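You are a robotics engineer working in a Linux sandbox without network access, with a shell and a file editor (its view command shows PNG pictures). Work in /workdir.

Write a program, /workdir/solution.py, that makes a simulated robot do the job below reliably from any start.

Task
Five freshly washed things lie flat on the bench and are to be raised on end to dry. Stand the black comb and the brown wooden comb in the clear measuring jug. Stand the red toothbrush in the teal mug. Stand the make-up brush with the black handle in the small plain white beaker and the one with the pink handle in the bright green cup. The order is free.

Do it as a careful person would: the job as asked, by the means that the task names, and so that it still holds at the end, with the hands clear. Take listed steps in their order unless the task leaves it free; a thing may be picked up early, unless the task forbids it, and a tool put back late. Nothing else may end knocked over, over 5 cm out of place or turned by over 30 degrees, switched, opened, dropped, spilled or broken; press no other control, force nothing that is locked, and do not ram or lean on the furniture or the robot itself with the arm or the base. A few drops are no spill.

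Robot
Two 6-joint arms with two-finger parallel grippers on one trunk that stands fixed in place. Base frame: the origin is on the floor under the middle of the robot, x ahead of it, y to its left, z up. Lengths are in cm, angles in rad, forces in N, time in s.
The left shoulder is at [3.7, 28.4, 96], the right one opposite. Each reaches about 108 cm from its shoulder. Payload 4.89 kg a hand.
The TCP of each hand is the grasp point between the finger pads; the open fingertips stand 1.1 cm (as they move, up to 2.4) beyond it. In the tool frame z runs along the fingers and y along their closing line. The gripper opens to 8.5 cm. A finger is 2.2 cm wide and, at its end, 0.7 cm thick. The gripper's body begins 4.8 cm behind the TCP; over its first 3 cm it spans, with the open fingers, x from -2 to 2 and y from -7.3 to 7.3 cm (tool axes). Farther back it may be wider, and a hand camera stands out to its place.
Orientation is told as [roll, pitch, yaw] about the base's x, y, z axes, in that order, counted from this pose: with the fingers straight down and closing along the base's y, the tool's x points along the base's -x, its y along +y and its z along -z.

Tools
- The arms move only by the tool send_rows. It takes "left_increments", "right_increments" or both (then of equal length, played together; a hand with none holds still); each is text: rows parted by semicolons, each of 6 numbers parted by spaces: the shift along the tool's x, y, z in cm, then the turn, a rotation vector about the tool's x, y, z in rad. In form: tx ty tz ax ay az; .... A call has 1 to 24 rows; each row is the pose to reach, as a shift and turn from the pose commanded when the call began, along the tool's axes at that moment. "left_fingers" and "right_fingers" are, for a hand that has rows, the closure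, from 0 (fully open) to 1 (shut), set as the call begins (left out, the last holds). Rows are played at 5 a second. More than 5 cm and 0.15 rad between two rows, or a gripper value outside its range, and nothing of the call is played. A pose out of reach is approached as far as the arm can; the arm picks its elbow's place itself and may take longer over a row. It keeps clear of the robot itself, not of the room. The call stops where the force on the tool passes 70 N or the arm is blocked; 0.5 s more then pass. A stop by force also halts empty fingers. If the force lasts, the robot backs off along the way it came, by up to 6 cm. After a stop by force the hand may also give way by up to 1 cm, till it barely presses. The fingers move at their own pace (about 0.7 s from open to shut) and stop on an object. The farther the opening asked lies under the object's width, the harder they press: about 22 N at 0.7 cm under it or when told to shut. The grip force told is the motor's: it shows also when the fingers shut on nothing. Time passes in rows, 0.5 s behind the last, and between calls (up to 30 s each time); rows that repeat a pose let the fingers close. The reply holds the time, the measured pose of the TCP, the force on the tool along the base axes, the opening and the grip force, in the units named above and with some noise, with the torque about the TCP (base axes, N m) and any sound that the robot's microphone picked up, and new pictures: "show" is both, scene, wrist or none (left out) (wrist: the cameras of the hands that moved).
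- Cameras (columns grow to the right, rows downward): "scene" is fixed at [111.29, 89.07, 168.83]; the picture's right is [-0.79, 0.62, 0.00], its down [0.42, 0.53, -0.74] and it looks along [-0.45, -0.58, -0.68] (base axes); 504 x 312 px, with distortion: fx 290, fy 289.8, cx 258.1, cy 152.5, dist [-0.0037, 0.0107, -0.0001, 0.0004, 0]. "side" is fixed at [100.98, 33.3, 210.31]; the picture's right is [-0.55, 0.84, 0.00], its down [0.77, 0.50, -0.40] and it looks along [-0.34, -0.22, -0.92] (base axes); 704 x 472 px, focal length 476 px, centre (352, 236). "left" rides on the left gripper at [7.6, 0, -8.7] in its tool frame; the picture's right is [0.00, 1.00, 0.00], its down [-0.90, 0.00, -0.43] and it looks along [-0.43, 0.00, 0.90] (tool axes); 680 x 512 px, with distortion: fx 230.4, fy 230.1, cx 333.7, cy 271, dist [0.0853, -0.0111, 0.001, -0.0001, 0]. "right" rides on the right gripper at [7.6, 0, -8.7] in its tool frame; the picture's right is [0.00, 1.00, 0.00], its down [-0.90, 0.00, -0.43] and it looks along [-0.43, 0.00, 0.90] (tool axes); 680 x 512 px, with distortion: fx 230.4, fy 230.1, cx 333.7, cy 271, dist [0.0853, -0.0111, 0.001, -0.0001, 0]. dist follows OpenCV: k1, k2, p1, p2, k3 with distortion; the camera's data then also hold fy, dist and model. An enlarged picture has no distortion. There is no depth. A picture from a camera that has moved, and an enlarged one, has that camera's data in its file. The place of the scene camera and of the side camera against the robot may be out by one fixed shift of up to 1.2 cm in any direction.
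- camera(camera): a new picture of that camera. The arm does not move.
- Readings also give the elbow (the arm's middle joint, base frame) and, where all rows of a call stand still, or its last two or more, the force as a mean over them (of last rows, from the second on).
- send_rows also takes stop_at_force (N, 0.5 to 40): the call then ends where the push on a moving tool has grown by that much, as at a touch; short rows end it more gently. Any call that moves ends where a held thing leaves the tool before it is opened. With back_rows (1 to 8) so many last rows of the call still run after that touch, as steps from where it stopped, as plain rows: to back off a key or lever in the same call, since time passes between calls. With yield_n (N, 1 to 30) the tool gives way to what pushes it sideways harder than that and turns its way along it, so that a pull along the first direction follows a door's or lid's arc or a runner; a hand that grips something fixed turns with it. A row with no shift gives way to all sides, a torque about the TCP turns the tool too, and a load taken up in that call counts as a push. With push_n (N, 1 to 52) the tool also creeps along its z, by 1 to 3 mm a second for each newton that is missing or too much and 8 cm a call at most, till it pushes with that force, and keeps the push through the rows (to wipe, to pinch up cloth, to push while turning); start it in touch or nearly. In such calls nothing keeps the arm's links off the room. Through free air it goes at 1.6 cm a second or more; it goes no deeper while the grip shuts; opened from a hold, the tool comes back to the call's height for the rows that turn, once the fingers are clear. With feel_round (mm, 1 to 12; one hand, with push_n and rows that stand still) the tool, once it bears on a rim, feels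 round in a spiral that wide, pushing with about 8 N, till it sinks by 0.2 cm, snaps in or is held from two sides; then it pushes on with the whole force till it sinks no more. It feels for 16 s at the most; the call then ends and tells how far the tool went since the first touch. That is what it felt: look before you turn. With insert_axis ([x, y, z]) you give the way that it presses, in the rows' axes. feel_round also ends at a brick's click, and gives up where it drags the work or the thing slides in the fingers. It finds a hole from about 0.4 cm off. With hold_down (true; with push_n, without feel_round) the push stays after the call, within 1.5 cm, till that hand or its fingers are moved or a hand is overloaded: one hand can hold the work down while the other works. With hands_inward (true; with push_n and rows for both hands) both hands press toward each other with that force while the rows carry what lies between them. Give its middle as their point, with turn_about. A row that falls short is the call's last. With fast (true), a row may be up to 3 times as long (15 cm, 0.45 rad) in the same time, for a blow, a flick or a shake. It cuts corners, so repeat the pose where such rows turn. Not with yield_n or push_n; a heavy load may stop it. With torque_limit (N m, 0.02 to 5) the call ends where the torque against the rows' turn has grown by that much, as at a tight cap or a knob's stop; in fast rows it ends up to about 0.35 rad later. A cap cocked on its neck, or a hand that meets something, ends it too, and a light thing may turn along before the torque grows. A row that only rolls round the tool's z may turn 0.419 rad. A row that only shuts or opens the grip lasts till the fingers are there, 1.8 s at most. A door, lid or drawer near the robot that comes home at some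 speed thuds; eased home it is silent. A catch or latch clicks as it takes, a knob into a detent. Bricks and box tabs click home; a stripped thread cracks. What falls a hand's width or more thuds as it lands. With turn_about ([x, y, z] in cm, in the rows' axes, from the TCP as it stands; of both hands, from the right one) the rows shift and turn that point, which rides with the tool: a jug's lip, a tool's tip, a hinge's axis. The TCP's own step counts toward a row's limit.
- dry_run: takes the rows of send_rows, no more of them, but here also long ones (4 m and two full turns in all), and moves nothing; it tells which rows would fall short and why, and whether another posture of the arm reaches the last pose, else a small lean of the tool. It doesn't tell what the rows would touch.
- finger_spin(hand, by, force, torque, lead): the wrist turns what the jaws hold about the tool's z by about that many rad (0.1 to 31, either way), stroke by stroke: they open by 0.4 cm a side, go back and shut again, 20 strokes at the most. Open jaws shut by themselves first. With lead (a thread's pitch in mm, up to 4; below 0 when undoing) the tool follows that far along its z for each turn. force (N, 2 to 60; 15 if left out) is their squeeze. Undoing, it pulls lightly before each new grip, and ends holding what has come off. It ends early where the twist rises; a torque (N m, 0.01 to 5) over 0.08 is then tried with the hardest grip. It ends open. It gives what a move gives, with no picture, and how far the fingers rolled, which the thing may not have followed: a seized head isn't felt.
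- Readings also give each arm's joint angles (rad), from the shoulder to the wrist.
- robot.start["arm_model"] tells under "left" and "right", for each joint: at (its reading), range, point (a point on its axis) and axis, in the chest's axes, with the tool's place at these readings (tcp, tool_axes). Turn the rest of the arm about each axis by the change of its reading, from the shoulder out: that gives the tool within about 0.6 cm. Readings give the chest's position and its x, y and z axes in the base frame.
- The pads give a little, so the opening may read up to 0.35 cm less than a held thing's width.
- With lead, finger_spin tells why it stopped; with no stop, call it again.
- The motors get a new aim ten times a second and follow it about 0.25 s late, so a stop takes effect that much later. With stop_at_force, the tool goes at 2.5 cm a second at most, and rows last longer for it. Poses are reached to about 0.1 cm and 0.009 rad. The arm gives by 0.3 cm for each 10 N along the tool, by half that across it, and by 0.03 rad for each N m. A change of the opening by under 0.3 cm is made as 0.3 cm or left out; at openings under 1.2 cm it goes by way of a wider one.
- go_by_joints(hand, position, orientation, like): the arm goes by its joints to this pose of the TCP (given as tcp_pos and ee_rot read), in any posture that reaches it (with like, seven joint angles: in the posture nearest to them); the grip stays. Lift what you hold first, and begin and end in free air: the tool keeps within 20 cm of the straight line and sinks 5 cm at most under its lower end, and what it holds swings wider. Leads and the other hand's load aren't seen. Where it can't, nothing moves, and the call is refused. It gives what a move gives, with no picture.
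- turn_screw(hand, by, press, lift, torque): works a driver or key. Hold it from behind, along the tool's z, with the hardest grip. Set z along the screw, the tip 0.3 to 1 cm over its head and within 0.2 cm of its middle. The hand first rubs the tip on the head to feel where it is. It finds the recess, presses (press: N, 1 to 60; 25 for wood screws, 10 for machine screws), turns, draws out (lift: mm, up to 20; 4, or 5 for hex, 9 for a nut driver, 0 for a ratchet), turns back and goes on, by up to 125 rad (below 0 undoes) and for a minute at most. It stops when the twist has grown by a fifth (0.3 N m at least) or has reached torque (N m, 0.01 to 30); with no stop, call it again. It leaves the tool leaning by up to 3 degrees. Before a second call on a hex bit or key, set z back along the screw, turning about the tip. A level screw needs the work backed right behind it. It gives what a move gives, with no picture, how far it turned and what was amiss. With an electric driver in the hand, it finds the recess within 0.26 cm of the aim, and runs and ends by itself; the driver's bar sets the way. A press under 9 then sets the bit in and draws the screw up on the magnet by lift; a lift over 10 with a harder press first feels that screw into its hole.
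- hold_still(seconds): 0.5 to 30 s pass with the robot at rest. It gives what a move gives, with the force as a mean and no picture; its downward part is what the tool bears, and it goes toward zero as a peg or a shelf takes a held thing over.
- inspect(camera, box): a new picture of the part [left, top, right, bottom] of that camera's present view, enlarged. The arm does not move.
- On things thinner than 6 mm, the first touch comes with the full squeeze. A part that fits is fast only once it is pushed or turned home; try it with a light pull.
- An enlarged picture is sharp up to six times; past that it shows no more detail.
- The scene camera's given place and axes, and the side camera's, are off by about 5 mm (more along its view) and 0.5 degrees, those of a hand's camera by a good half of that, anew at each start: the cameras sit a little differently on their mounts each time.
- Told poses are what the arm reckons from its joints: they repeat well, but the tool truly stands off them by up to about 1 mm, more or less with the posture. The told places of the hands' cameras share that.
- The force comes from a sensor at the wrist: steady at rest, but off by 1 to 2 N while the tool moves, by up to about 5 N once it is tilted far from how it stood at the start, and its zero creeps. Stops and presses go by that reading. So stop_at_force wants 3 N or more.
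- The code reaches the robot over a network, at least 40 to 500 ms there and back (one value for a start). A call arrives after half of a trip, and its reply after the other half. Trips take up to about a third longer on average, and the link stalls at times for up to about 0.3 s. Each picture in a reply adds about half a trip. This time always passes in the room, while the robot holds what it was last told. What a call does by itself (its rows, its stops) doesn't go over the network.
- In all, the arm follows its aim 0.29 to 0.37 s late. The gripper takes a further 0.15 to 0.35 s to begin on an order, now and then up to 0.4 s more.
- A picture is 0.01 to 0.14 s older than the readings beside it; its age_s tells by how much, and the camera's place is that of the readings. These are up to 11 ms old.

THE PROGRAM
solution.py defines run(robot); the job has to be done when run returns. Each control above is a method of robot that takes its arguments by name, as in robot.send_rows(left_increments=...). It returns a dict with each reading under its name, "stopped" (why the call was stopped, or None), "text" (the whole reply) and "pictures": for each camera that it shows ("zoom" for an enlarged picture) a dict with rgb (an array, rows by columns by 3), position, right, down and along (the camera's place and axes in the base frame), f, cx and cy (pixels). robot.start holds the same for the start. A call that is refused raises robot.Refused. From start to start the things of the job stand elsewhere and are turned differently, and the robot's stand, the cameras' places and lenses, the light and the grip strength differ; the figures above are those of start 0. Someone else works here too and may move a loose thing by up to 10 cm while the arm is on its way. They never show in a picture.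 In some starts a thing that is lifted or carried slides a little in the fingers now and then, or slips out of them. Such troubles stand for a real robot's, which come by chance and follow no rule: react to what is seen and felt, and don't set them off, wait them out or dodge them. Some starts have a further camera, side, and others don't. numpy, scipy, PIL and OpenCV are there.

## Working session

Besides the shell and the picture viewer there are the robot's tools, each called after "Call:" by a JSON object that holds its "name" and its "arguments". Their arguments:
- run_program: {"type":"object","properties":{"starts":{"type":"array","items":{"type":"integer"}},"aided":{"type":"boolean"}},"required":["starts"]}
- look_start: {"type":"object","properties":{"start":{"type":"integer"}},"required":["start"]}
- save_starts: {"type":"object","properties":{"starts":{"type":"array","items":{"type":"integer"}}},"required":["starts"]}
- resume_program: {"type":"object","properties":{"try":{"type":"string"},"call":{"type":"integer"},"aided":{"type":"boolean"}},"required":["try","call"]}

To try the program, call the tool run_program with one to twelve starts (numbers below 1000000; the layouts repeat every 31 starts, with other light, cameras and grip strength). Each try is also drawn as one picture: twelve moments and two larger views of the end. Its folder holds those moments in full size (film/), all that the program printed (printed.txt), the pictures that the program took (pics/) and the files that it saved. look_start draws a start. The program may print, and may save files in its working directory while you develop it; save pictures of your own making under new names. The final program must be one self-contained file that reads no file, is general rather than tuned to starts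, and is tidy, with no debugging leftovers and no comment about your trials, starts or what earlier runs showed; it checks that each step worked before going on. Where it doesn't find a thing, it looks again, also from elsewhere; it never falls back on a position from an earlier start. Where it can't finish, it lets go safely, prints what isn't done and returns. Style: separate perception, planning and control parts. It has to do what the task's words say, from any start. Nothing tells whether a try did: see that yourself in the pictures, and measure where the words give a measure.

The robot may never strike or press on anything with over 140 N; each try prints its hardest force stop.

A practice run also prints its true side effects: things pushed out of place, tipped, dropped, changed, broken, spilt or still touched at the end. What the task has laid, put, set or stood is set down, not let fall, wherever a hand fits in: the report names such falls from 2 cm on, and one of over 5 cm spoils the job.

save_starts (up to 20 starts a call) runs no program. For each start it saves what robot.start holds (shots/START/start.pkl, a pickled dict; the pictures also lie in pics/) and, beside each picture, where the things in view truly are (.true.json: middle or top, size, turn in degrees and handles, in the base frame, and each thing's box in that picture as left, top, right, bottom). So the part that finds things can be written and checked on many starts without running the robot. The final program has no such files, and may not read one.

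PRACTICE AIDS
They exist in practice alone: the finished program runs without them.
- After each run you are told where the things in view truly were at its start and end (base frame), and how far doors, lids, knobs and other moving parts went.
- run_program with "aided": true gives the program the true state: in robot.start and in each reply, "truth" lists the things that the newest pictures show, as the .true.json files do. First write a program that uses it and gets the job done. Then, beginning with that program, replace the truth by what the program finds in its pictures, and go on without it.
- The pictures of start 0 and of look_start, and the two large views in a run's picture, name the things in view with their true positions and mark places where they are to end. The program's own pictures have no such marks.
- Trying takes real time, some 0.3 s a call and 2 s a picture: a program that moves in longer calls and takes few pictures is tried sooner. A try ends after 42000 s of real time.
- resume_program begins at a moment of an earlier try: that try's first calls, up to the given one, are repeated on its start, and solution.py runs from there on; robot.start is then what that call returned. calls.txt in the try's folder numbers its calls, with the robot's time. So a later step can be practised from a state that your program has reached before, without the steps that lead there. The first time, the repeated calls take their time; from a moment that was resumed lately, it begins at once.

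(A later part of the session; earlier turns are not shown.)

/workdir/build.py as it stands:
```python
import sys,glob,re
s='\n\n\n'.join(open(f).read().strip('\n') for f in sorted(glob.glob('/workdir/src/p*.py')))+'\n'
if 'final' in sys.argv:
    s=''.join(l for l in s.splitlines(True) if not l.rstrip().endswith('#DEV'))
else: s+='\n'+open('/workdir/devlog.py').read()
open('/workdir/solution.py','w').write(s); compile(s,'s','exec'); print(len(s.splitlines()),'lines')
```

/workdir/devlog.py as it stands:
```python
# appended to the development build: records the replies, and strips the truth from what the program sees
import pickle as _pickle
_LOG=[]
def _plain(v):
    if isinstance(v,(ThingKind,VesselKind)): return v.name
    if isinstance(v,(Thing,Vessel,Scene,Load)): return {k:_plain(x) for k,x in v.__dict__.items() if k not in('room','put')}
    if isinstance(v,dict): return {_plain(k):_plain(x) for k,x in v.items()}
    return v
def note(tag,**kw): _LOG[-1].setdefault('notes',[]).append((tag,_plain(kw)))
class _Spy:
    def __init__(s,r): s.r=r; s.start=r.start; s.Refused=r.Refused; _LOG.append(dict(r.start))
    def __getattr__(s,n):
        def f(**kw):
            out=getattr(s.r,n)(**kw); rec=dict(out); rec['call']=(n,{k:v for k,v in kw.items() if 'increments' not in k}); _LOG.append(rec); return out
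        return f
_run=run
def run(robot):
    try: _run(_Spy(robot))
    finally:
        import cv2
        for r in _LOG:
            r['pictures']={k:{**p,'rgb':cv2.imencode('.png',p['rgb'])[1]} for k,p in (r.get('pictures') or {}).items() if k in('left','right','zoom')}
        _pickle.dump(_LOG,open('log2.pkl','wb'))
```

Call:
{"name": "run_program", "arguments": {"starts": [1012,199,195,200,212,210], "aided": true}}

```text
start 1012: the program ran to its end; ended at 558 s after 192 calls; force stops 0; side effects: none; picture: runs/027_start1012/film.png
truly, at the start (base frame, cm): toothbrush middle [60.0, -37.6, 86.7], turned -35.0 degrees; tooth mug top [74.0, -18.0, 86.5], turned 96.0 degrees; comb middle [67.8, 35.6, 86.2], turned -2.0 degrees; bench jug top [65.5, 16.0, 86.4], turned 120.0 degrees; comb middle [62.3, 51.9, 86.2], turned 103.0 degrees; make-up brush middle [81.3, -11.0, 87.0], turned -86.0 degrees; rinse beaker top [64.8, -5.6, 86.5], turned -73.0 degrees; make-up brush middle [86.2, -11.0, 87.0], turned -95.0 degrees; soda cup top [62.0, -16.0, 86.5], turned -90.0 degrees; bench jug middle [64.8, 17.3, 93.2], turned 120.0 degrees; weighing cup middle [62.0, -16.0, 89.8], turned -90.0 degrees; ultraviolet steriliser box lid middle [84.9, 34.0, 91.7], turned to -0.0 degrees (shut 0.0, open 100.0); ultraviolet steriliser box start button middle [82.8, 20.9, 91.2], slid to -0.0 (shut 0.0, open 0.3); rinsing beaker middle [64.8, -5.6, 90.0], turned -73.0 degrees; ultraviolet steriliser box middle [85.0, 31.6, 88.5], turned -90.0 degrees; tooth mug middle [74.0, -18.0, 91.0], turned 96.0 degrees
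truly, at the end (base frame, cm): toothbrush middle [75.1, -16.0, 95.4], turned 59.0 degrees; tooth mug top [74.0, -18.0, 86.5], turned 96.0 degrees; comb middle [68.7, 19.0, 95.8], turned -133.0 degrees; bench jug top [65.5, 16.0, 86.4], turned 120.0 degrees; comb middle [67.1, 13.9, 96.3], turned 125.0 degrees; make-up brush middle [66.7, -5.3, 93.9], turned 17.0 degrees; rinse beaker top [64.8, -5.6, 86.5], turned -73.0 degrees; make-up brush middle [63.7, -15.7, 92.7], turned 19.0 degrees; soda cup top [62.0, -16.0, 86.5], turned -90.0 degrees; toothbrush head middle [88.8, -78.0, 104.9], turned -90.0 degrees; gel nail swatch middle [82.0, 53.8, 86.5], turned -96.0 degrees
truly, parts that move: ultraviolet steriliser box lid turns from 0 (shut) to 100 (open) degrees: -0 at the start, -0 to -0 on the way, -0 at the end; ultraviolet steriliser box start button slides from 0 (shut) to 3 (open) mm: -0 at the start, -0 to -0 on the way, -0 at the end; electric toothbrush power button slides from 0 (shut) to 3 (open) mm: -0 at the start, -0 to -0 on the way, -0 at the end; brush washer pad turns from 0 (shut) to 360 (open) degrees: 0 at the start, 0 to 0 on the way, 0 at the end; brush washer switch slides from 0 (shut) to 18 (open) mm: 0 at the start, 0 to 0 on the way, 0 at the end; wax warmer dial turns from 0 (shut) to 180 (open) degrees: 0 at the start, 0 to 0 on the way, 0 at the end; roller heater switch slides from 0 (shut) to 18 (open) mm: 0 at the start, 0 to 0 on the way, 0 at the end; straightener arm turns from 0 (shut) to 9 (open) degrees: 9 at the start, 9 to 9 on the way, 9 at the end
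survey 86.0 [0.68, 0.66, 0.54, 0.44] [('black m', 0.66, 0), ('pink ma', 0.74, 0), ('red too', 0.72, 0), ('black c', 0.72, 0), ('brown c', 0.76, 0)]
  probe [ 75. -41.] 86.07
  plan black make-up brush right [ 4.5  -0.26  0.    3.14] False 4
black m t+0.02 t-0.02 h0.69 0.7 v0.67 0.2 v0.61 0.2 st 0.63
pink ma t+0.00 h0.87 0.2 v0.73 0.1 v0.71 0.1 st 0.54
red too t+0.01 h0.91 0.5 v0.80 0.1 v0.78 0.1 st 0.50
black c t+0.04 h0.00 0.0 v0.31 0.2 v0.36 0.2 st 0.46
brown c t-0.05 h0.76 0.2 v0.41 0.5 v0.38 0.4 st 0.65
survey 86.07 [0.61, 0.6, 0.46, 0.38] [('black m', 0.51, 1), ('pink ma', 0.62, 1), ('red too', 0.53, 1), ('black c', 0.53, 1), ('brown c', 0.7, 1)]
All five things are seen standing in their vessels.

start 199: the program ran to its end; ended at 691 s after 242 calls; force stops 0; side effects: none; picture: runs/027_start199/film.png
truly, at the start (base frame, cm): toothbrush middle [80.7, -61.3, 86.7], turned -170.0 degrees; tooth mug top [68.9, -44.8, 86.5], turned 149.0 degrees; comb middle [77.3, 49.1, 86.2], turned -31.0 degrees; bench jug top [80.4, 15.9, 86.4], turned -96.0 degrees; comb middle [68.4, 13.6, 86.2], turned 95.0 degrees; make-up brush middle [91.3, -16.0, 87.0], turned -86.0 degrees; rinse beaker top [78.7, -2.1, 86.5], turned -108.0 degrees; make-up brush middle [96.2, -16.0, 87.0], turned -95.0 degrees; soda cup top [81.3, -23.9, 86.5], turned 43.0 degrees; tooth mug middle [68.9, -44.8, 91.0], turned 149.0 degrees; bench jug middle [80.3, 14.4, 93.2], turned -96.0 degrees; weighing cup middle [81.3, -23.9, 89.8], turned 43.0 degrees
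truly, at the end (base frame, cm): toothbrush middle [71.8, -45.7, 95.4], turned -15.0 degrees; tooth mug top [69.0, -44.8, 86.5], turned 150.0 degrees; comb middle [84.6, 14.9, 95.8], turned 163.0 degrees; bench jug top [80.4, 15.9, 86.4], turned -95.0 degrees; comb middle [80.7, 11.0, 98.3], turned 92.0 degrees; make-up brush middle [80.4, -1.3, 93.9], turned 33.0 degrees; rinse beaker top [78.7, -2.1, 86.5], turned -108.0 degrees; make-up brush middle [84.0, -23.0, 93.9], turned 13.0 degrees; soda cup top [81.4, -23.9, 86.5], turned 43.0 degrees; tooth mug middle [69.0, -44.8, 91.0], turned 150.0 degrees
truly, parts that move: ultraviolet steriliser box start button slides from 0 (shut) to 3 (open) mm: -0 at the start, -0 to -0 on the way, -0 at the end; brush washer pad turns from 0 (shut) to 360 (open) degrees: 0 at the start, 0 to 0 on the way, 0 at the end; ultraviolet steriliser box lid turns from 0 (shut) to 100 (open) degrees: -0 at the start, -0 to -0 on the way, -0 at the end; brush washer switch slides from 0 (shut) to 18 (open) mm: 0 at the start, 0 to 0 on the way, 0 at the end; nail lamp timer button slides from 0 (shut) to 3 (open) mm: -0 at the start, -0 to -0 on the way, -0 at the end; straightener arm turns from 0 (shut) to 9 (open) degrees: 9 at the start, 9 to 9 on the way, 9 at the end; roller heater switch slides from 0 (shut) to 18 (open) mm: 0 at the start, 0 to 0 on the way, 0 at the end; wax warmer dial turns from 0 (shut) to 180 (open) degrees: 0 at the start, 0 to 0 on the way, 0 at the end
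survey 86.5 [0.61, 0.59, 0.6, 0.4] [('black m', 0.69, 0), ('pink ma', 0.78, 0), ('red too', 0.81, 0), ('black c', 0.72, 0), ('brown c', 0.9, 0)]
  probe [ 87. -50.] 86.08
  plan black make-up brush right [4.5  0.26 0.1  0.  ] False 4
  sight 0.53 0.2
black m t-0.04 t+0.00 h0.80 0.4 v0.69 0.1 v0.62 0.1 st 0.67
pink ma t-0.04 h0.92 0.3 v0.80 0.2 v0.75 0.1 st 0.68
red too t-0.00
Setback: it slipped out of the fingers. Looking at the bench again.
survey 86.08 [0.64, 0.6, 0.55, 0.41] [('black m', 0.67, 1), ('pink ma', 0.52, 1), ('red too', 0.58, 0), ('black c', 0.81, 0), ('brown c', 0.86, 0)]
  fallen red toothbrush (0.7562559220514623, array([ 81.6, -63.8,  87. ]), array([-0.85, -0.53,  0.04]))
red too t-0.00 h0.77 0.4 v0.80 0.1 v0.76 0.1 st 0.51
  sight 0.84 9.5
black c t-0.03 h0.73 1.1 h0.67 0.3 v0.38 0.2 v0.37 0.3 st 0.53
  watcher 13.6
brown c t-0.05 h0.00 0.0 v0.31 0.2 v0.33 0.3 st 0.40
survey 86.08 [0.57, 0.62, 0.53, 0.36] [('black m', 0.68, 1), ('pink ma', 0.5, 1), ('red too', 0.6, 1), ('black c', 0.55, 1), ('brown c', 0.54, 1)]
All five things are seen standing in their vessels.

start 195: the program ran to its end; ended at 509 s after 189 calls; force stops 0; side effects: none; picture: runs/027_start195/film.png
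truly, at the start (base frame, cm): toothbrush middle [72.3, -66.2, 86.7], turned 106.0 degrees; tooth mug top [84.4, -43.9, 86.5], turned -93.0 degrees; comb middle [80.0, 40.0, 86.2], turned -90.0 degrees; bench jug top [79.8, 18.1, 86.4], turned -94.0 degrees; comb middle [72.3, 48.2, 86.2], turned -106.0 degrees; make-up brush middle [91.3, -11.0, 87.0], turned -86.0 degrees; rinse beaker top [73.0, -4.8, 86.5], turned 128.0 degrees; make-up brush middle [96.2, -11.0, 87.0], turned -95.0 degrees; soda cup top [84.0, -16.7, 86.5], turned 4.0 degrees; bench jug middle [79.7, 16.6, 93.2], turned -94.0 degrees; ultraviolet steriliser box start button middle [92.8, 20.9, 91.2], slid to -0.0 (shut 0.0, open 0.3); rinsing beaker middle [73.0, -4.8, 90.0], turned 128.0 degrees; ultraviolet steriliser box lid middle [94.9, 34.0, 91.7], turned to -0.0 degrees (shut 0.0, open 100.0); ultraviolet steriliser box middle [95.0, 31.6, 88.5], turned -90.0 degrees; tooth mug middle [84.4, -43.9, 91.0], turned -93.0 degrees; weighing cup middle [84.0, -16.7, 89.8], turned 4.0 degrees
truly, at the end (base frame, cm): toothbrush middle [86.7, -43.9, 95.5], turned -1.0 degrees; tooth mug top [84.4, -43.9, 86.5], turned -93.0 degrees; comb middle [83.9, 16.9, 95.8], turned 168.0 degrees; bench jug top [79.8, 18.1, 86.4], turned -93.0 degrees; comb middle [79.9, 13.3, 98.2], turned 90.0 degrees; make-up brush middle [74.7, -4.0, 93.9], turned 33.0 degrees; rinse beaker top [73.0, -4.8, 86.5], turned 128.0 degrees; make-up brush middle [86.7, -16.0, 93.9], turned 12.0 degrees; soda cup top [84.0, -16.7, 86.5], turned 4.0 degrees
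truly, parts that move: ultraviolet steriliser box start button slides from 0 (shut) to 3 (open) mm: -0 at the start, -0 to -0 on the way, -0 at the end; ultraviolet steriliser box lid turns from 0 (shut) to 100 (open) degrees: -0 at the start, -0 to -0 on the way, -0 at the end; brush washer pad turns from 0 (shut) to 360 (open) degrees: 0 at the start, 0 to 0 on the way, 0 at the end; brush washer switch slides from 0 (shut) to 18 (open) mm: 0 at the start, 0 to 0 on the way, 0 at the end; electric toothbrush power button slides from 0 (shut) to 3 (open) mm: -0 at the start, -0 to -0 on the way, -0 at the end; wax warmer dial turns from 0 (shut) to 180 (open) degrees: 0 at the start, 0 to 0 on the way, 0 at the end; straightener arm turns from 0 (shut) to 9 (open) degrees: 9 at the start, 9 to 9 on the way, 9 at the end; ultrasonic cleaner start button slides from 0 (shut) to 3 (open) mm: -0 at the start, -0 to -0 on the way, -0 at the end
survey 86.25 [0.59, 0.63, 0.67, 0.42] [('black m', 0.65, 0), ('pink ma', 0.77, 0), ('red too', 0.81, 0), ('black c', 0.73, 0), ('brown c', 0.85, 0)]
  probe [ 69. -41.] 86.03
  plan black make-up brush right [3.   0.26 0.1  0.  ] False 5
  sight 0.59 0.5
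black m t-0.03 t+0.01 h0.67 0.6 v0.69 0.0 v0.61 0.2 st 0.59
pink ma t-0.01 h0.88 0.4 v0.79 0.1 v0.77 0.0 st 0.68
  watcher 10.1
red too t+0.01 h0.72 0.2 v0.73 0.0 v0.72 0.1 st 0.48
black c t+0.06 h0.77 0.2 v0.34 0.2 v0.39 0.2 st 0.64
brown c t+0.05 h0.87 0.1 v0.40 0.1 v0.41 0.2 st 0.74
survey 86.03 [0.57, 0.56, 0.54, 0.33] [('black m', 0.51, 1), ('pink ma', 0.45, 1), ('red too', 0.54, 1), ('black c', 0.55, 1), ('brown c', 0.69, 1)]
All five things are seen standing in their vessels.

start 200: the program ran to its end; ended at 559 s after 193 calls; force stops 0; side effects: none; picture: runs/027_start200/film.png
truly, at the start (base frame, cm): toothbrush middle [80.6, -48.3, 86.7], turned -42.0 degrees; tooth mug top [78.2, -31.8, 86.5], turned -49.0 degrees; comb middle [79.1, 66.8, 86.2], turned -13.0 degrees; bench jug top [75.5, 14.0, 86.4], turned 153.0 degrees; comb middle [69.0, 41.9, 86.2], turned -90.0 degrees; make-up brush middle [91.3, -6.0, 87.0], turned -86.0 degrees; rinse beaker top [73.3, -1.5, 86.5], turned -172.0 degrees; make-up brush middle [96.2, -6.0, 87.0], turned -95.0 degrees; soda cup top [82.5, -12.1, 86.5], turned -124.0 degrees; bench jug middle [74.2, 14.7, 93.2], turned 153.0 degrees; rinsing beaker middle [73.3, -1.5, 90.0], turned -172.0 degrees; tooth mug middle [78.2, -31.8, 91.0], turned -49.0 degrees; weighing cup middle [82.5, -12.1, 89.8], turned -124.0 degrees
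truly, at the end (base frame, cm): toothbrush middle [80.5, -31.1, 95.5], turned 15.0 degrees; tooth mug top [78.2, -31.8, 86.5], turned -49.0 degrees; comb middle [78.4, 16.7, 95.7], turned -136.0 degrees; bench jug top [75.5, 13.9, 86.4], turned 152.0 degrees; comb middle [75.6, 9.0, 98.3], turned 90.0 degrees; make-up brush middle [75.1, -0.5, 93.9], turned 31.0 degrees; rinse beaker top [73.5, -1.4, 86.5], turned -172.0 degrees; make-up brush middle [85.0, -10.6, 93.9], turned 36.0 degrees; soda cup top [82.6, -12.0, 86.5], turned -125.0 degrees
truly, parts that move: electric toothbrush power button slides from 0 (shut) to 3 (open) mm: -0 at the start, -0 to -0 on the way, -0 at the end; ultraviolet steriliser box start button slides from 0 (shut) to 3 (open) mm: -0 at the start, -0 to -0 on the way, -0 at the end; brush washer switch slides from 0 (shut) to 18 (open) mm: 0 at the start, 0 to 0 on the way, 0 at the end; ultraviolet steriliser box lid turns from 0 (shut) to 100 (open) degrees: -0 at the start, -0 to -0 on the way, -0 at the end; brush washer pad turns from 0 (shut) to 360 (open) degrees: 0 at the start, 0 to 0 on the way, 0 at the end; straightener arm turns from 0 (shut) to 9 (open) degrees: 9 at the start, 9 to 9 on the way, 9 at the end; roller heater switch slides from 0 (shut) to 18 (open) mm: 0 at the start, 0 to 0 on the way, 0 at the end; wax warmer dial turns from 0 (shut) to 180 (open) degrees: 0 at the start, 0 to 0 on the way, 0 at the end
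survey 86.0 [0.6, 0.78, 0.67, 0.46] [('black m', 0.77, 0), ('pink ma', 0.83, 0), ('red too', 0.85, 0), ('black c', 0.75, 0), ('brown c', 0.91, 0)]
  probe [ 87. -44.] 86.04
  plan black make-up brush right [4.5  0.26 0.1  0.  ] False 9
  sight 0.6 0.3
black m t-0.06 t+0.00 h0.76 0.7 v0.67 0.2 v0.56 0.2 st 0.63
pink ma t-0.05 h0.84 0.6 v0.69 0.2 v0.64 0.2 st 0.60
red too t-0.02 h0.77 1.0 v0.71 0.1 v0.67 0.1 st 0.36
black c t-0.00 h0.87 2.2 h0.89 0.0 v0.36 0.1 v0.34 0.1 st 0.83
brown c t-0.00 h0.80 1.9 h0.77 0.1 v0.38 0.1 v0.38 0.1 st 0.61
survey 86.04 [0.54, 0.67, 0.52, 0.36] [('black m', 0.56, 1), ('pink ma', 0.46, 1), ('red too', 0.76, 1), ('black c', 0.71, 1), ('brown c', 0.62, 1)]
All five things are seen standing in their vessels.

start 212: the program ran to its end; ended at 501 s after 189 calls; force stops 0; side effects: none; picture: runs/027_start212/film.png
truly, at the start (base frame, cm): toothbrush middle [71.3, -51.2, 86.7], turned 163.0 degrees; tooth mug top [83.9, -15.0, 86.5], turned 169.0 degrees; comb middle [78.0, 42.2, 86.2], turned 62.0 degrees; bench jug top [81.7, 16.2, 86.4], turned -96.0 degrees; comb middle [65.5, 38.7, 86.2], turned -80.0 degrees; make-up brush middle [91.3, -11.0, 87.0], turned -86.0 degrees; rinse beaker top [79.0, -1.8, 86.5], turned -17.0 degrees; make-up brush middle [96.2, -11.0, 87.0], turned -95.0 degrees; soda cup top [80.0, -27.9, 86.5], turned 82.0 degrees; bench jug middle [81.5, 14.7, 93.2], turned -96.0 degrees; weighing cup middle [80.0, -27.9, 89.8], turned 82.0 degrees; ultraviolet steriliser box start button middle [92.8, 20.9, 91.2], slid to -0.0 (shut 0.0, open 0.3); ultraviolet steriliser box lid middle [94.9, 34.0, 91.7], turned to -0.0 degrees (shut 0.0, open 100.0); tooth mug middle [83.9,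 -15.0, 91.0], turned 169.0 degrees; ultraviolet steriliser box middle [95.0, 31.6, 88.5], turned -90.0 degrees; rinsing beaker middle [79.0, -1.8, 90.0], turned -17.0 degrees
truly, at the end (base frame, cm): toothbrush middle [85.5, -16.7, 95.5], turned -46.0 degrees; tooth mug top [83.9, -15.0, 86.5], turned 169.0 degrees; comb middle [85.8, 15.0, 95.8], turned 167.0 degrees; bench jug top [81.7, 16.2, 86.4], turned -96.0 degrees; comb middle [81.7, 11.4, 98.2], turned 90.0 degrees; make-up brush middle [80.7, -0.9, 93.9], turned 29.0 degrees; rinse beaker top [79.1, -1.8, 86.5], turned -17.0 degrees; make-up brush middle [82.7, -27.4, 93.9], turned 6.0 degrees; soda cup top [80.0, -27.9, 86.5], turned 83.0 degrees
truly, parts that move: ultraviolet steriliser box start button slides from 0 (shut) to 3 (open) mm: -0 at the start, -0 to -0 on the way, -0 at the end; ultraviolet steriliser box lid turns from 0 (shut) to 100 (open) degrees: -0 at the start, -0 to -0 on the way, -0 at the end; brush washer pad turns from 0 (shut) to 360 (open) degrees: 0 at the start, 0 to 0 on the way, 0 at the end; brush washer switch slides from 0 (shut) to 18 (open) mm: 0 at the start, 0 to 0 on the way, 0 at the end; electric toothbrush power button slides from 0 (shut) to 3 (open) mm: -0 at the start, -0 to -0 on the way, -0 at the end; straightener arm turns from 0 (shut) to 9 (open) degrees: 9 at the start, 9 to 9 on the way, 9 at the end; wax warmer dial turns from 0 (shut) to 180 (open) degrees: 0 at the start, 0 to 0 on the way, 0 at the end; bench third top drawer slides from 0 (shut) to 400 (open) mm: 0 at the start, 0 to 0 on the way, 0 at the end
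survey 86.0 [0.65, 0.67, 0.64, 0.45] [('black m', 0.64, 0), ('pink ma', 0.74, 0), ('red too', 0.59, 0), ('black c', 0.74, 0), ('brown c', 0.89, 0)]
  probe [ 69. -41.] 86.0
  plan black make-up brush right [4.5 0.  0.1 0. ] False 6
black m t-0.02 t-0.00 h0.68 0.6 v0.71 0.1 v0.64 0.1 st 0.61
pink ma t-0.02 h0.82 0.7 v0.74 0.1 v0.75 0.2 st 0.68
  watcher 10.9
red too t+0.03 h0.67 0.8 v0.69 0.1 v0.65 0.1 st 0.77
black c t-0.04 h0.64 0.2 v0.35 0.2 v0.32 0.2 st 0.44
brown c t-0.06 h0.88 0.4 v0.41 0.2 v0.44 0.3 st 0.70
survey 86.0 [0.52, 0.58, 0.56, 0.37] [('black m', 0.56, 1), ('pink ma', 0.59, 1), ('red too', 0.55, 1), ('black c', 0.43, 1), ('brown c', 0.56, 1)]
All five things are seen standing in their vessels.

start 210: the program ran to its end; ended at 684 s after 252 calls; force stops 0; side effects: none; picture: runs/027_start210/film.png
truly, at the start (base frame, cm): toothbrush middle [75.7, -48.7, 86.7], turned 20.0 degrees; tooth mug top [69.6, -32.0, 86.5], turned 130.0 degrees; comb middle [82.3, 47.7, 86.2], turned 118.0 degrees; bench jug top [79.0, 15.0, 86.4], turned 90.0 degrees; comb middle [69.0, 38.0, 86.2], turned -90.0 degrees; make-up brush middle [91.3, -11.0, 87.0], turned -86.0 degrees; rinse beaker top [65.9, 3.8, 86.5], turned -82.0 degrees; make-up brush middle [96.2, -11.0, 87.0], turned -95.0 degrees; soda cup top [69.6, -12.5, 86.5], turned 39.0 degrees; weighing cup middle [69.6, -12.5, 89.8], turned 39.0 degrees; tooth mug middle [69.6, -32.0, 91.0], turned 130.0 degrees; rinsing beaker middle [65.9, 3.8, 90.0], turned -82.0 degrees; bench jug middle [79.0, 16.4, 93.2], turned 90.0 degrees
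truly, at the end (base frame, cm): toothbrush middle [72.0, -32.0, 95.5], turned 0.0 degrees; tooth mug top [69.6, -32.0, 86.5], turned 130.0 degrees; comb middle [79.7, 14.3, 94.5], turned 165.0 degrees; bench jug top [79.1, 14.8, 86.4], turned 92.0 degrees; comb middle [81.6, 14.0, 96.6], turned 169.0 degrees; make-up brush middle [67.2, 5.2, 93.9], turned 50.0 degrees; rinse beaker top [65.9, 3.8, 86.5], turned -82.0 degrees; make-up brush middle [72.3, -11.8, 93.9], turned 7.0 degrees; soda cup top [69.6, -12.5, 86.5], turned 39.0 degrees; tooth mug middle [69.6, -32.0, 91.0], turned 130.0 degrees
truly, parts that move: ultraviolet steriliser box start button slides from 0 (shut) to 3 (open) mm: -0 at the start, -0 to -0 on the way, -0 at the end; electric toothbrush power button slides from 0 (shut) to 3 (open) mm: -0 at the start, -0 to -0 on the way, -0 at the end; ultraviolet steriliser box lid turns from 0 (shut) to 100 (open) degrees: -0 at the start, -0 to -0 on the way, -0 at the end; brush washer switch slides from 0 (shut) to 18 (open) mm: 0 at the start, 0 to 0 on the way, 0 at the end; brush washer pad turns from 0 (shut) to 360 (open) degrees: 0 at the start, 0 to 0 on the way, 0 at the end; straightener arm turns from 0 (shut) to 9 (open) degrees: 9 at the start, 9 to 9 on the way, 9 at the end; roller heater switch slides from 0 (shut) to 18 (open) mm: 0 at the start, 0 to 0 on the way, 0 at the end; wax warmer dial turns from 0 (shut) to 180 (open) degrees: 0 at the start, 0 to 0 on the way, 0 at the end
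survey 86.25 [0.66, 0.71, 0.61, 0.48] [('black m', 0.75, 0), ('pink ma', 0.78, 0), ('red too', 0.8, 0), ('black c', 0.71, 0), ('brown c', 0.89, 0)]
  probe [ 90. -47.] 86.02
black m t-0.06 h0.82 0.6 v0.68 0.2 v0.70 0.2 st 0.67
pink ma t-0.03 h0.88 0.4 v0.78 0.1 v0.80 0.1 st 0.69
red too t-0.01 h0.58 0.6 v0.78 0.1 v0.73 0.1 st 0.40
  plan black comb left [7.5 0.  0.  0. ] False 2
black c t+0.05 t+0.04
Setback: it slipped out of the fingers. Looking at the bench again.
survey 86.02 [0.61, 0.62, 0.52, 0.46] [('black m', 0.47, 1), ('pink ma', 0.48, 1), ('red too', 0.7, 1), ('black c', 0.72, 0), ('brown c', 0.87, 0)]
black c t+0.04
Setback: it slipped out of the fingers. Looking at the bench again.
survey 86.02 [0.6, 0.61, 0.52, 0.46] [('black m', 0.47, 1), ('pink ma', 0.44, 1), ('red too', 0.7, 1), ('black c', 0.74, 0), ('brown c', 0.88, 0)]
brown c t+0.02 h0.63 0.4 v0.44 0.1 v0.39 0.2 st 0.77
black c t+0.03 h0.83 0.3 v0.34 0.3 v0.33 0.2 st 0.39
survey 86.02 [0.62, 0.61, 0.52, 0.36] [('black m', 0.47, 1), ('pink ma', 0.45, 1), ('red too', 0.71, 1), ('black c', 0.66, 1), ('brown c', 0.36, 1)]
All five things are seen standing in their vessels.
```

```bash
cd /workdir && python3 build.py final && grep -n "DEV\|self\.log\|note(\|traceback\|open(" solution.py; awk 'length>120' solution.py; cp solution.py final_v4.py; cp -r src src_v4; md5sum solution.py
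```

```text
1975 lines
f39b9e7b2c0d8e7c778bd4f46e4c31b8  solution.py
```

Call:
{"name": "run_program", "arguments": {"starts": [1016,1017,1018,1019,1020,1021,1022,1023]}}

```text
start 1016: the program ran to its end; ended at 1283 s after 425 calls; force stops 0; side effects: none; picture: runs/028_start1016/film.png
truly, at the start (base frame, cm): toothbrush middle [75.7, -48.7, 86.7], turned 20.0 degrees; tooth mug top [69.6, -32.0, 86.5], turned 130.0 degrees; comb middle [82.3, 47.7, 86.2], turned 118.0 degrees; bench jug top [79.0, 15.0, 86.4], turned 90.0 degrees; comb middle [69.0, 38.0, 86.2], turned -90.0 degrees; make-up brush middle [91.3, -11.0, 87.0], turned -86.0 degrees; rinse beaker top [65.9, 3.8, 86.5], turned -82.0 degrees; make-up brush middle [96.2, -11.0, 87.0], turned -95.0 degrees; soda cup top [69.6, -12.5, 86.5], turned 39.0 degrees; rinsing beaker middle [65.9, 3.8, 90.0], turned -82.0 degrees; weighing cup middle [69.6, -12.5, 89.8], turned 39.0 degrees; bench jug middle [79.0, 16.4, 93.2], turned 90.0 degrees; tooth mug middle [69.6, -32.0, 91.0], turned 130.0 degrees
truly, at the end (base frame, cm): toothbrush middle [69.0, -34.2, 95.5], turned -104.0 degrees; tooth mug top [69.6, -32.0, 86.5], turned 130.0 degrees; comb middle [83.2, 16.2, 95.8], turned -165.0 degrees; bench jug top [79.0, 15.0, 86.4], turned 90.0 degrees; comb middle [79.2, 12.4, 96.3], turned 91.0 degrees; make-up brush middle [64.6, 5.1, 93.9], turned 141.0 degrees; rinse beaker top [65.9, 3.8, 86.5], turned -82.0 degrees; make-up brush middle [68.2, -10.2, 93.9], turned 120.0 degrees; soda cup top [69.6, -12.5, 86.5], turned 39.0 degrees; tooth mug middle [69.6, -32.0, 91.0], turned 130.0 degrees
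truly, parts that move: ultraviolet steriliser box start button slides from 0 (shut) to 3 (open) mm: -0 at the start, -0 to -0 on the way, -0 at the end; electric toothbrush power button slides from 0 (shut) to 3 (open) mm: -0 at the start, -0 to -0 on the way, -0 at the end; ultraviolet steriliser box lid turns from 0 (shut) to 100 (open) degrees: -0 at the start, -0 to -0 on the way, -0 at the end; brush washer switch slides from 0 (shut) to 18 (open) mm: 0 at the start, 0 to 0 on the way, 0 at the end; brush washer pad turns from 0 (shut) to 360 (open) degrees: 0 at the start, 0 to 0 on the way, 0 at the end; wax warmer dial turns from 0 (shut) to 180 (open) degrees: 0 at the start, 0 to 0 on the way, 0 at the end; straightener arm turns from 0 (shut) to 9 (open) degrees: 9 at the start, 9 to 9 on the way, 9 at the end; bench third top drawer slides from 0 (shut) to 400 (open) mm: 0 at the start, 0 to 0 on the way, 0 at the end
Setback: it slipped out of the fingers. Looking at the bench again.
Setback: it slipped out of the fingers. Looking at the bench again.
Setback: it slipped out of the fingers. Looking at the bench again.
Setback: it slipped out of the fingers. Looking at the bench again.
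All five things are seen standing in their vessels.

start 1017: the program ran to its end; ended at 538 s after 177 calls; force stops 0; side effects: none; picture: runs/028_start1017/film.png
truly, at the start (base frame, cm): toothbrush middle [84.1, -61.5, 86.7], turned -87.0 degrees; tooth mug top [79.4, -43.2, 86.5], turned -20.0 degrees; comb middle [80.0, 50.7, 86.2], turned 88.0 degrees; bench jug top [68.9, 19.8, 86.4], turned 8.0 degrees; comb middle [70.6, 51.8, 86.2], turned 76.0 degrees; make-up brush middle [91.3, -6.0, 87.0], turned -86.0 degrees; rinse beaker top [82.4, -1.9, 86.5], turned 49.0 degrees; make-up brush middle [96.2, -6.0, 87.0], turned -95.0 degrees; soda cup top [71.5, 4.0, 86.5], turned -100.0 degrees; bench jug middle [70.3, 20.0, 93.2], turned 8.0 degrees; weighing cup middle [71.5, 4.0, 89.8], turned -100.0 degrees; rinsing beaker middle [82.4, -1.9, 90.0], turned 49.0 degrees; tooth mug middle [79.4, -43.2, 91.0], turned -20.0 degrees
truly, at the end (base frame, cm): toothbrush middle [81.7, -43.1, 95.4], turned 1.0 degrees; tooth mug top [79.4, -43.2, 86.5], turned -20.0 degrees; comb middle [71.6, 17.0, 95.6], turned 139.0 degrees; bench jug top [68.9, 19.8, 86.4], turned 8.0 degrees; comb middle [67.9, 17.7, 96.4], turned 65.0 degrees; make-up brush middle [83.9, -0.9, 93.9], turned 29.0 degrees; rinse beaker top [82.4, -1.9, 86.5], turned 48.0 degrees; make-up brush middle [73.9, 5.4, 93.9], turned 19.0 degrees; soda cup top [71.5, 4.0, 86.5], turned -100.0 degrees; tooth mug middle [79.4, -43.2, 91.0], turned -20.0 degrees
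truly, parts that move: ultraviolet steriliser box start button slides from 0 (shut) to 3 (open) mm: -0 at the start, -0 to -0 on the way, -0 at the end; brush washer switch slides from 0 (shut) to 18 (open) mm: 0 at the start, 0 to 0 on the way, 0 at the end; electric toothbrush power button slides from 0 (shut) to 3 (open) mm: -0 at the start, -0 to -0 on the way, -0 at the end; ultraviolet steriliser box lid turns from 0 (shut) to 100 (open) degrees: -0 at the start, -0 to -0 on the way, -0 at the end; brush washer pad turns from 0 (shut) to 360 (open) degrees: 0 at the start, 0 to 0 on the way, 0 at the end; bench third top drawer slides from 0 (shut) to 400 (open) mm: 0 at the start, 0 to 0 on the way, 0 at the end; wax warmer dial turns from 0 (shut) to 180 (open) degrees: 0 at the start, 0 to 0 on the way, 0 at the end; bench right top drawer slides from 0 (shut) to 400 (open) mm: 0 at the start, 0 to 0 on the way, 0 at the end
All five things are seen standing in their vessels.

start 1018: the program ran to its end; ended at 826 s after 283 calls; force stops 0; side effects: none; picture: runs/028_start1018/film.png
truly, at the start (base frame, cm): toothbrush middle [71.3, -51.2, 86.7], turned 163.0 degrees; tooth mug top [83.9, -15.0, 86.5], turned 169.0 degrees; comb middle [78.0, 42.2, 86.2], turned 62.0 degrees; bench jug top [81.7, 16.2, 86.4], turned -96.0 degrees; comb middle [65.5, 38.7, 86.2], turned -80.0 degrees; make-up brush middle [91.3, -11.0, 87.0], turned -86.0 degrees; rinse beaker top [79.0, -1.8, 86.5], turned -17.0 degrees; make-up brush middle [96.2, -11.0, 87.0], turned -95.0 degrees; soda cup top [80.0, -27.9, 86.5], turned 82.0 degrees; bench jug middle [81.5, 14.7, 93.2], turned -96.0 degrees; rinsing beaker middle [79.0, -1.8,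 90.0], turned -17.0 degrees; ultraviolet steriliser box start button middle [92.8, 20.9, 91.2], slid to -0.0 (shut 0.0, open 0.3); weighing cup middle [80.0, -27.9, 89.8], turned 82.0 degrees; tooth mug middle [83.9, -15.0, 91.0], turned 169.0 degrees; ultraviolet steriliser box lid middle [94.9, 34.0, 91.7], turned to -0.0 degrees (shut 0.0, open 100.0); ultraviolet steriliser box middle [95.0, 31.6, 88.5], turned -90.0 degrees
truly, at the end (base frame, cm): toothbrush middle [85.5, -16.8, 95.5], turned -48.0 degrees; tooth mug top [83.9, -15.0, 86.5], turned 170.0 degrees; comb middle [82.7, 18.3, 94.4], turned -62.0 degrees; bench jug top [81.7, 16.2, 86.4], turned -97.0 degrees; comb middle [82.5, 18.6, 96.4], turned -92.0 degrees; make-up brush middle [80.8, -1.0, 93.9], turned 32.0 degrees; rinse beaker top [79.1, -1.8, 86.5], turned -17.0 degrees; make-up brush middle [82.8, -27.5, 93.9], turned 7.0 degrees; soda cup top [80.1, -27.9, 86.5], turned 83.0 degrees
truly, parts that move: ultraviolet steriliser box start button slides from 0 (shut) to 3 (open) mm: -0 at the start, -0 to -0 on the way, -0 at the end; ultraviolet steriliser box lid turns from 0 (shut) to 100 (open) degrees: -0 at the start, -0 to -0 on the way, -0 at the end; brush washer pad turns from 0 (shut) to 360 (open) degrees: 0 at the start, 0 to 0 on the way, 0 at the end; brush washer switch slides from 0 (shut) to 18 (open) mm: 0 at the start, 0 to 0 on the way, 0 at the end; electric toothbrush power button slides from 0 (shut) to 3 (open) mm: -0 at the start, -0 to -0 on the way, -0 at the end; straightener arm turns from 0 (shut) to 9 (open) degrees: 9 at the start, 9 to 9 on the way, 9 at the end; roller heater switch slides from 0 (shut) to 18 (open) mm: 0 at the start, 0 to 0 on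 the way, 0 at the end; wax warmer dial turns from 0 (shut) to 180 (open) degrees: 0 at the start, 0 to 0 on the way, 0 at the end
Setback: no hand can get at it well. Looking at the bench again.
Setback: it is no longer where it was. Looking at the bench again.
All five things are seen standing in their vessels.

start 1019: the program ran to its end; ended at 558 s after 198 calls; force stops 0; side effects: none; picture: runs/028_start1019/film.png
truly, at the start (base frame, cm): toothbrush middle [64.3, -59.7, 86.7], turned 95.0 degrees; tooth mug top [67.5, -26.4, 86.5], turned 74.0 degrees; comb middle [76.0, 42.5, 86.2], turned 126.0 degrees; bench jug top [69.9, 13.5, 86.4], turned 93.0 degrees; comb middle [64.0, 38.0, 86.2], turned -90.0 degrees; make-up brush middle [86.3, -11.0, 87.0], turned -86.0 degrees; rinse beaker top [64.1, -3.7, 86.5], turned 126.0 degrees; make-up brush middle [91.2, -11.0, 87.0], turned -95.0 degrees; soda cup top [77.0, -6.7, 86.5], turned 100.0 degrees; bench jug middle [69.8, 14.9, 93.2], turned 93.0 degrees; tooth mug middle [67.5, -26.4, 91.0], turned 74.0 degrees; rinsing beaker middle [64.1, -3.7, 90.0], turned 126.0 degrees; ultraviolet steriliser box start button middle [87.8, 20.9, 91.2], slid to -0.0 (shut 0.0, open 0.3); ultraviolet steriliser box lid middle [89.9, 34.0, 91.7], turned to -0.0 degrees (shut 0.0, open 100.0); weighing cup middle [77.0, -6.7, 89.8], turned 100.0 degrees; ultraviolet steriliser box middle [90.0, 31.6, 88.5], turned -90.0 degrees
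truly, at the end (base frame, cm): toothbrush middle [69.7, -26.6, 95.5], turned 3.0 degrees; tooth mug top [67.5, -26.4, 86.5], turned 74.0 degrees; comb middle [74.1, 14.5, 95.8], turned -163.0 degrees; bench jug top [69.9, 13.5, 86.4], turned 93.0 degrees; comb middle [70.3, 10.9, 96.3], turned 94.0 degrees; make-up brush middle [65.8, -2.7, 93.9], turned 27.0 degrees; rinse beaker top [64.2, -3.7, 86.5], turned 127.0 degrees; make-up brush middle [76.9, -4.0, 93.9], turned 89.0 degrees; soda cup top [77.0, -6.7, 86.5], turned 100.0 degrees
truly, parts that move: ultraviolet steriliser box start button slides from 0 (shut) to 3 (open) mm: -0 at the start, -0 to -0 on the way, -0 at the end; ultraviolet steriliser box lid turns from 0 (shut) to 100 (open) degrees: -0 at the start, -0 to -0 on the way, -0 at the end; brush washer pad turns from 0 (shut) to 360 (open) degrees: 0 at the start, 0 to 0 on the way, 0 at the end; brush washer switch slides from 0 (shut) to 18 (open) mm: 0 at the start, 0 to 0 on the way, 0 at the end; electric toothbrush power button slides from 0 (shut) to 3 (open) mm: -0 at the start, -0 to -0 on the way, -0 at the end; roller heater switch slides from 0 (shut) to 18 (open) mm: 0 at the start, 0 to 0 on the way, 0 at the end; wax warmer dial turns from 0 (shut) to 180 (open) degrees: 0 at the start, 0 to 0 on the way, 0 at the end; straightener arm turns from 0 (shut) to 9 (open) degrees: 9 at the start, 9 to 9 on the way, 9 at the end
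All five things are seen standing in their vessels.

start 1020: the program ran to its end; ended at 549 s after 201 calls; force stops 0; side effects: none; picture: runs/028_start1020/film.png
truly, at the start (base frame, cm): toothbrush middle [71.6, -55.2, 86.7], turned -88.0 degrees; tooth mug top [73.2, -28.6, 86.5], turned -163.0 degrees; comb middle [74.3, 35.5, 86.2], turned -54.0 degrees; bench jug top [76.3, 14.2, 86.4], turned -88.0 degrees; comb middle [71.2, 58.8, 86.2], turned 81.0 degrees; make-up brush middle [91.3, -11.0, 87.0], turned -86.0 degrees; rinse beaker top [69.2, -6.1, 86.5], turned 102.0 degrees; make-up brush middle [96.2, -11.0, 87.0], turned -95.0 degrees; soda cup top [82.1, -5.1, 86.5], turned 72.0 degrees; rinsing beaker middle [69.2, -6.1, 90.0], turned 102.0 degrees; tooth mug middle [73.2, -28.6, 91.0], turned -163.0 degrees; bench jug middle [76.3, 12.7, 93.2], turned -88.0 degrees; weighing cup middle [82.1, -5.1, 89.8], turned 72.0 degrees
truly, at the end (base frame, cm): toothbrush middle [75.3, -28.1, 95.4], turned 13.0 degrees; tooth mug top [73.2, -28.6, 86.5], turned -163.0 degrees; comb middle [80.7, 13.0, 95.8], turned 165.0 degrees; bench jug top [76.3, 14.2, 86.4], turned -88.0 degrees; comb middle [76.3, 9.4, 98.2], turned 89.0 degrees; make-up brush middle [70.8, -5.2, 93.9], turned 24.0 degrees; rinse beaker top [69.2, -6.1, 86.5], turned 102.0 degrees; make-up brush middle [82.0, -2.3, 93.9], turned 86.0 degrees; soda cup top [82.1, -5.1, 86.5], turned 72.0 degrees
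truly, parts that move: ultraviolet steriliser box start button slides from 0 (shut) to 3 (open) mm: -0 at the start, -0 to -0 on the way, -0 at the end; electric toothbrush power button slides from 0 (shut) to 3 (open) mm: -0 at the start, -0 to -0 on the way, -0 at the end; brush washer pad turns from 0 (shut) to 360 (open) degrees: 0 at the start, 0 to 0 on the way, 0 at the end; ultraviolet steriliser box lid turns from 0 (shut) to 100 (open) degrees: -0 at the start, -0 to -0 on the way, -0 at the end; brush washer switch slides from 0 (shut) to 18 (open) mm: 0 at the start, 0 to 0 on the way, 0 at the end; roller heater switch slides from 0 (shut) to 18 (open) mm: 0 at the start, 0 to 0 on the way, 0 at the end; wax warmer dial turns from 0 (shut) to 180 (open) degrees: 0 at the start, 0 to 0 on the way, 0 at the end; straightener arm turns from 0 (shut) to 9 (open) degrees: 9 at the start, 9 to 9 on the way, 9 at the end
Setback: it slipped out of the fingers. Looking at the bench again.
All five things are seen standing in their vessels.

start 1021: the program ran to its end; ended at 468 s after 170 calls; force stops 0; side effects: none; picture: runs/028_start1021/film.png
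truly, at the start (base frame, cm): toothbrush middle [70.7, -28.4, 86.7], turned -10.0 degrees; tooth mug top [56.6, -43.5, 86.5], turned 136.0 degrees; comb middle [71.3, 55.5, 86.2], turned -136.0 degrees; bench jug top [69.0, 10.0, 86.4], turned 90.0 degrees; comb middle [57.4, 10.0, 86.2], turned 94.0 degrees; make-up brush middle [81.3, -16.0, 87.0], turned -86.0 degrees; rinse beaker top [74.7, -12.7, 86.5], turned -99.0 degrees; make-up brush middle [86.2, -16.0, 87.0], turned -95.0 degrees; soda cup top [59.0, -9.1, 86.5], turned 130.0 degrees; bench jug middle [69.0, 11.4, 93.2], turned 90.0 degrees; weighing cup middle [59.0, -9.1, 89.8], turned 130.0 degrees; tooth mug middle [56.6, -43.5, 91.0], turned 136.0 degrees; ultraviolet steriliser box start button middle [82.8, 15.9, 91.2], slid to -0.0 (shut 0.0, open 0.3); rinsing beaker middle [74.7, -12.7, 90.0], turned -99.0 degrees; ultraviolet steriliser box lid middle [84.9, 29.0, 91.7], turned to -0.0 degrees (shut 0.0, open 100.0); ultraviolet steriliser box middle [85.0, 26.6, 88.5], turned -90.0 degrees
truly, at the end (base frame, cm): toothbrush middle [58.8, -44.2, 95.5], turned -14.0 degrees; tooth mug top [56.6, -43.5, 86.5], turned 136.0 degrees; comb middle [72.9, 11.0, 95.7], turned -164.0 degrees; bench jug top [69.0, 10.0, 86.4], turned 90.0 degrees; comb middle [66.8, 6.1, 97.8], turned 60.0 degrees; make-up brush middle [76.3, -11.8, 93.9], turned 22.0 degrees; rinse beaker top [74.7, -12.7, 86.5], turned -99.0 degrees; make-up brush middle [61.6, -8.4, 93.9], turned 13.0 degrees; soda cup top [59.0, -9.1, 86.5], turned 130.0 degrees; tooth mug middle [56.6, -43.5, 91.0], turned 136.0 degrees
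truly, parts that move: ultraviolet steriliser box start button slides from 0 (shut) to 3 (open) mm: -0 at the start, -0 to -0 on the way, -0 at the end; ultraviolet steriliser box lid turns from 0 (shut) to 100 (open) degrees: -0 at the start, -0 to -0 on the way, -0 at the end; brush washer pad turns from 0 (shut) to 360 (open) degrees: 0 at the start, 0 to 0 on the way, 0 at the end; electric toothbrush power button slides from 0 (shut) to 3 (open) mm: -0 at the start, -0 to -0 on the way, -0 at the end; brush washer switch slides from 0 (shut) to 18 (open) mm: 0 at the start, 0 to 0 on the way, 0 at the end; nail lamp timer button slides from 0 (shut) to 3 (open) mm: -0 at the start, -0 to -0 on the way, -0 at the end; wax warmer dial turns from 0 (shut) to 180 (open) degrees: 0 at the start, 0 to 0 on the way, 0 at the end; roller heater lid turns from 0 (shut) to 100 (open) degrees: -0 at the start, -0 to -0 on the way, -0 at the end
All five things are seen standing in their vessels.

start 1022: the program ran to its end; ended at 540 s after 173 calls; force stops 0; side effects: none; picture: runs/028_start1022/film.png
truly, at the start (base frame, cm): toothbrush middle [65.6, -62.1, 86.7], turned 142.0 degrees; tooth mug top [65.8, -42.4, 86.5], turned -128.0 degrees; comb middle [77.9, 52.5, 86.2], turned -70.0 degrees; bench jug top [64.8, 7.4, 86.4], turned 26.0 degrees; comb middle [64.7, 36.3, 86.2], turned 71.0 degrees; make-up brush middle [86.3, -16.0, 87.0], turned -86.0 degrees; rinse beaker top [63.0, -14.7, 86.5], turned 27.0 degrees; make-up brush middle [91.2, -16.0, 87.0], turned -95.0 degrees; soda cup top [74.2, -18.8, 86.5], turned 92.0 degrees; bench jug middle [66.1, 8.1, 93.2], turned 26.0 degrees; rinsing beaker middle [63.0, -14.7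, 90.0], turned 27.0 degrees; tooth mug middle [65.8, -42.4, 91.0], turned -128.0 degrees; ultraviolet steriliser box start button middle [87.8, 15.9, 91.2], slid to -0.0 (shut 0.0, open 0.3); weighing cup middle [74.2, -18.8, 89.8], turned 92.0 degrees; ultraviolet steriliser box lid middle [89.9, 29.0, 91.7], turned to -0.0 degrees (shut 0.0, open 100.0); ultraviolet steriliser box middle [90.0, 26.6, 88.5], turned -90.0 degrees
truly, at the end (base frame, cm): toothbrush middle [66.6, -40.2, 95.5], turned 71.0 degrees; tooth mug top [65.8, -42.4, 86.5], turned -128.0 degrees; comb middle [64.6, 8.4, 94.5], turned -59.0 degrees; bench jug top [64.9, 7.1, 86.4], turned 27.0 degrees; comb middle [64.3, 9.1, 96.6], turned -63.0 degrees; make-up brush middle [64.8, -14.1, 93.9], turned 9.0 degrees; rinse beaker top [63.0, -14.7, 86.5], turned 27.0 degrees; make-up brush middle [75.1, -16.2, 93.9], turned 69.0 degrees; soda cup top [74.2, -18.8, 86.5], turned 93.0 degrees; tooth mug middle [65.8, -42.4, 91.0], turned -128.0 degrees
truly, parts that move: ultraviolet steriliser box start button slides from 0 (shut) to 3 (open) mm: -0 at the start, -0 to -0 on the way, -0 at the end; ultraviolet steriliser box lid turns from 0 (shut) to 100 (open) degrees: -0 at the start, -0 to -0 on the way, -0 at the end; brush washer pad turns from 0 (shut) to 360 (open) degrees: 0 at the start, 0 to 0 on the way, 0 at the end; electric toothbrush power button slides from 0 (shut) to 3 (open) mm: -0 at the start, -0 to -0 on the way, -0 at the end; brush washer switch slides from 0 (shut) to 18 (open) mm: 0 at the start, 0 to 0 on the way, 0 at the end; nail lamp timer button slides from 0 (shut) to 3 (open) mm: -0 at the start, -0 to -0 on the way, -0 at the end; roller heater switch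 slides from 0 (shut) to 18 (open) mm: 0 at the start, 0 to 0 on the way, 0 at the end; straightener arm turns from 0 (shut) to 9 (open) degrees: 9 at the start, 9 to 9 on the way, 9 at the end
All five things are seen standing in their vessels.

start 1023: the program ran to its end; ended at 525 s after 189 calls; force stops 0; side effects: none; picture: runs/028_start1023/film.png
truly, at the start (base frame, cm): toothbrush middle [69.8, -64.9, 86.7], turned 176.0 degrees; tooth mug top [69.7, -36.4, 86.5], turned -16.0 degrees; comb middle [72.5, 65.1, 86.2], turned 72.0 degrees; bench jug top [73.7, 22.8, 86.4], turned -173.0 degrees; comb middle [67.7, 38.8, 86.2], turned -176.0 degrees; make-up brush middle [86.3, -6.0, 87.0], turned -86.0 degrees; rinse beaker top [63.6, 5.0, 86.5], turned 62.0 degrees; make-up brush middle [91.2, -6.0, 87.0], turned -95.0 degrees; soda cup top [65.4, -22.1, 86.5], turned 88.0 degrees; tooth mug middle [69.7, -36.4, 91.0], turned -16.0 degrees; weighing cup middle [65.4, -22.1, 89.8], turned 88.0 degrees; bench jug middle [72.3, 22.6, 93.2], turned -173.0 degrees; rinsing beaker middle [63.6, 5.0, 90.0], turned 62.0 degrees; heated roller middle [90.0, -29.9, 89.0], turned -90.0 degrees; heated roller middle [91.2, -24.7, 89.0], turned -90.0 degrees; heated roller middle [91.2, -35.1, 89.0], turned -90.0 degrees
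truly, at the end (base frame, cm): toothbrush middle [72.0, -36.5, 95.5], turned 0.0 degrees; tooth mug top [69.7, -36.4, 86.5], turned -16.0 degrees; comb middle [73.8, 18.4, 95.8], turned 90.0 degrees; bench jug top [73.8, 22.7, 86.4], turned -174.0 degrees; comb middle [76.2, 26.9, 98.2], turned -120.0 degrees; make-up brush middle [64.7, 6.0, 93.5], turned 40.0 degrees; rinse beaker top [63.6, 5.0, 86.5], turned 63.0 degrees; make-up brush middle [68.1, -22.2, 93.9], turned -3.0 degrees; soda cup top [65.4, -22.1, 86.5], turned 88.0 degrees; tooth mug middle [69.7, -36.4, 91.0], turned -16.0 degrees
truly, parts that move: electric toothbrush power button slides from 0 (shut) to 3 (open) mm: -0 at the start, -0 to -0 on the way, -0 at the end; ultraviolet steriliser box start button slides from 0 (shut) to 3 (open) mm: -0 at the start, -0 to -0 on the way, -0 at the end; brush washer switch slides from 0 (shut) to 18 (open) mm: 0 at the start, 0 to 0 on the way, 0 at the end; brush washer pad turns from 0 (shut) to 360 (open) degrees: 0 at the start, 0 to 0 on the way, 0 at the end; ultraviolet steriliser box lid turns from 0 (shut) to 100 (open) degrees: -0 at the start, -0 to -0 on the way, -0 at the end; straightener arm turns from 0 (shut) to 9 (open) degrees: 9 at the start, 9 to 9 on the way, 9 at the end; wax warmer dial turns from 0 (shut) to 180 (open) degrees: 0 at the start, 0 to 0 on the way, 0 at the end; nail lamp tray slides from 0 (shut) to 100 (open) mm: 0 at the start, 0 to 0 on the way, 0 at the end
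All five things are seen standing in their vessels.
```

```bash
cd /workdir && md5sum solution.py final_v4.py && ls runs/028_start1016/film runs/028_start1018/film | tr '\n' ' '
```

```text
f39b9e7b2c0d8e7c778bd4f46e4c31b8  solution.py
f39b9e7b2c0d8e7c778bd4f46e4c31b8  final_v4.py
runs/028_start1016/film: 00_0s.png 01_46s.png 02_88s.png 03_147s.png 04_207s.png 05_302s.png 06_425s.png 07_588s.png 08_767s.png 09_948s.png 10_1109s.png 11_1283s.png  runs/028_start1018/film: 00_0s.png 01_23s.png 02_76s.png 03_101s.png 04_142s.png 05_184s.png 06_263s.png 07_335s.png 08_470s.png 09_592s.png 10_776s.png 11_826s.png 
```

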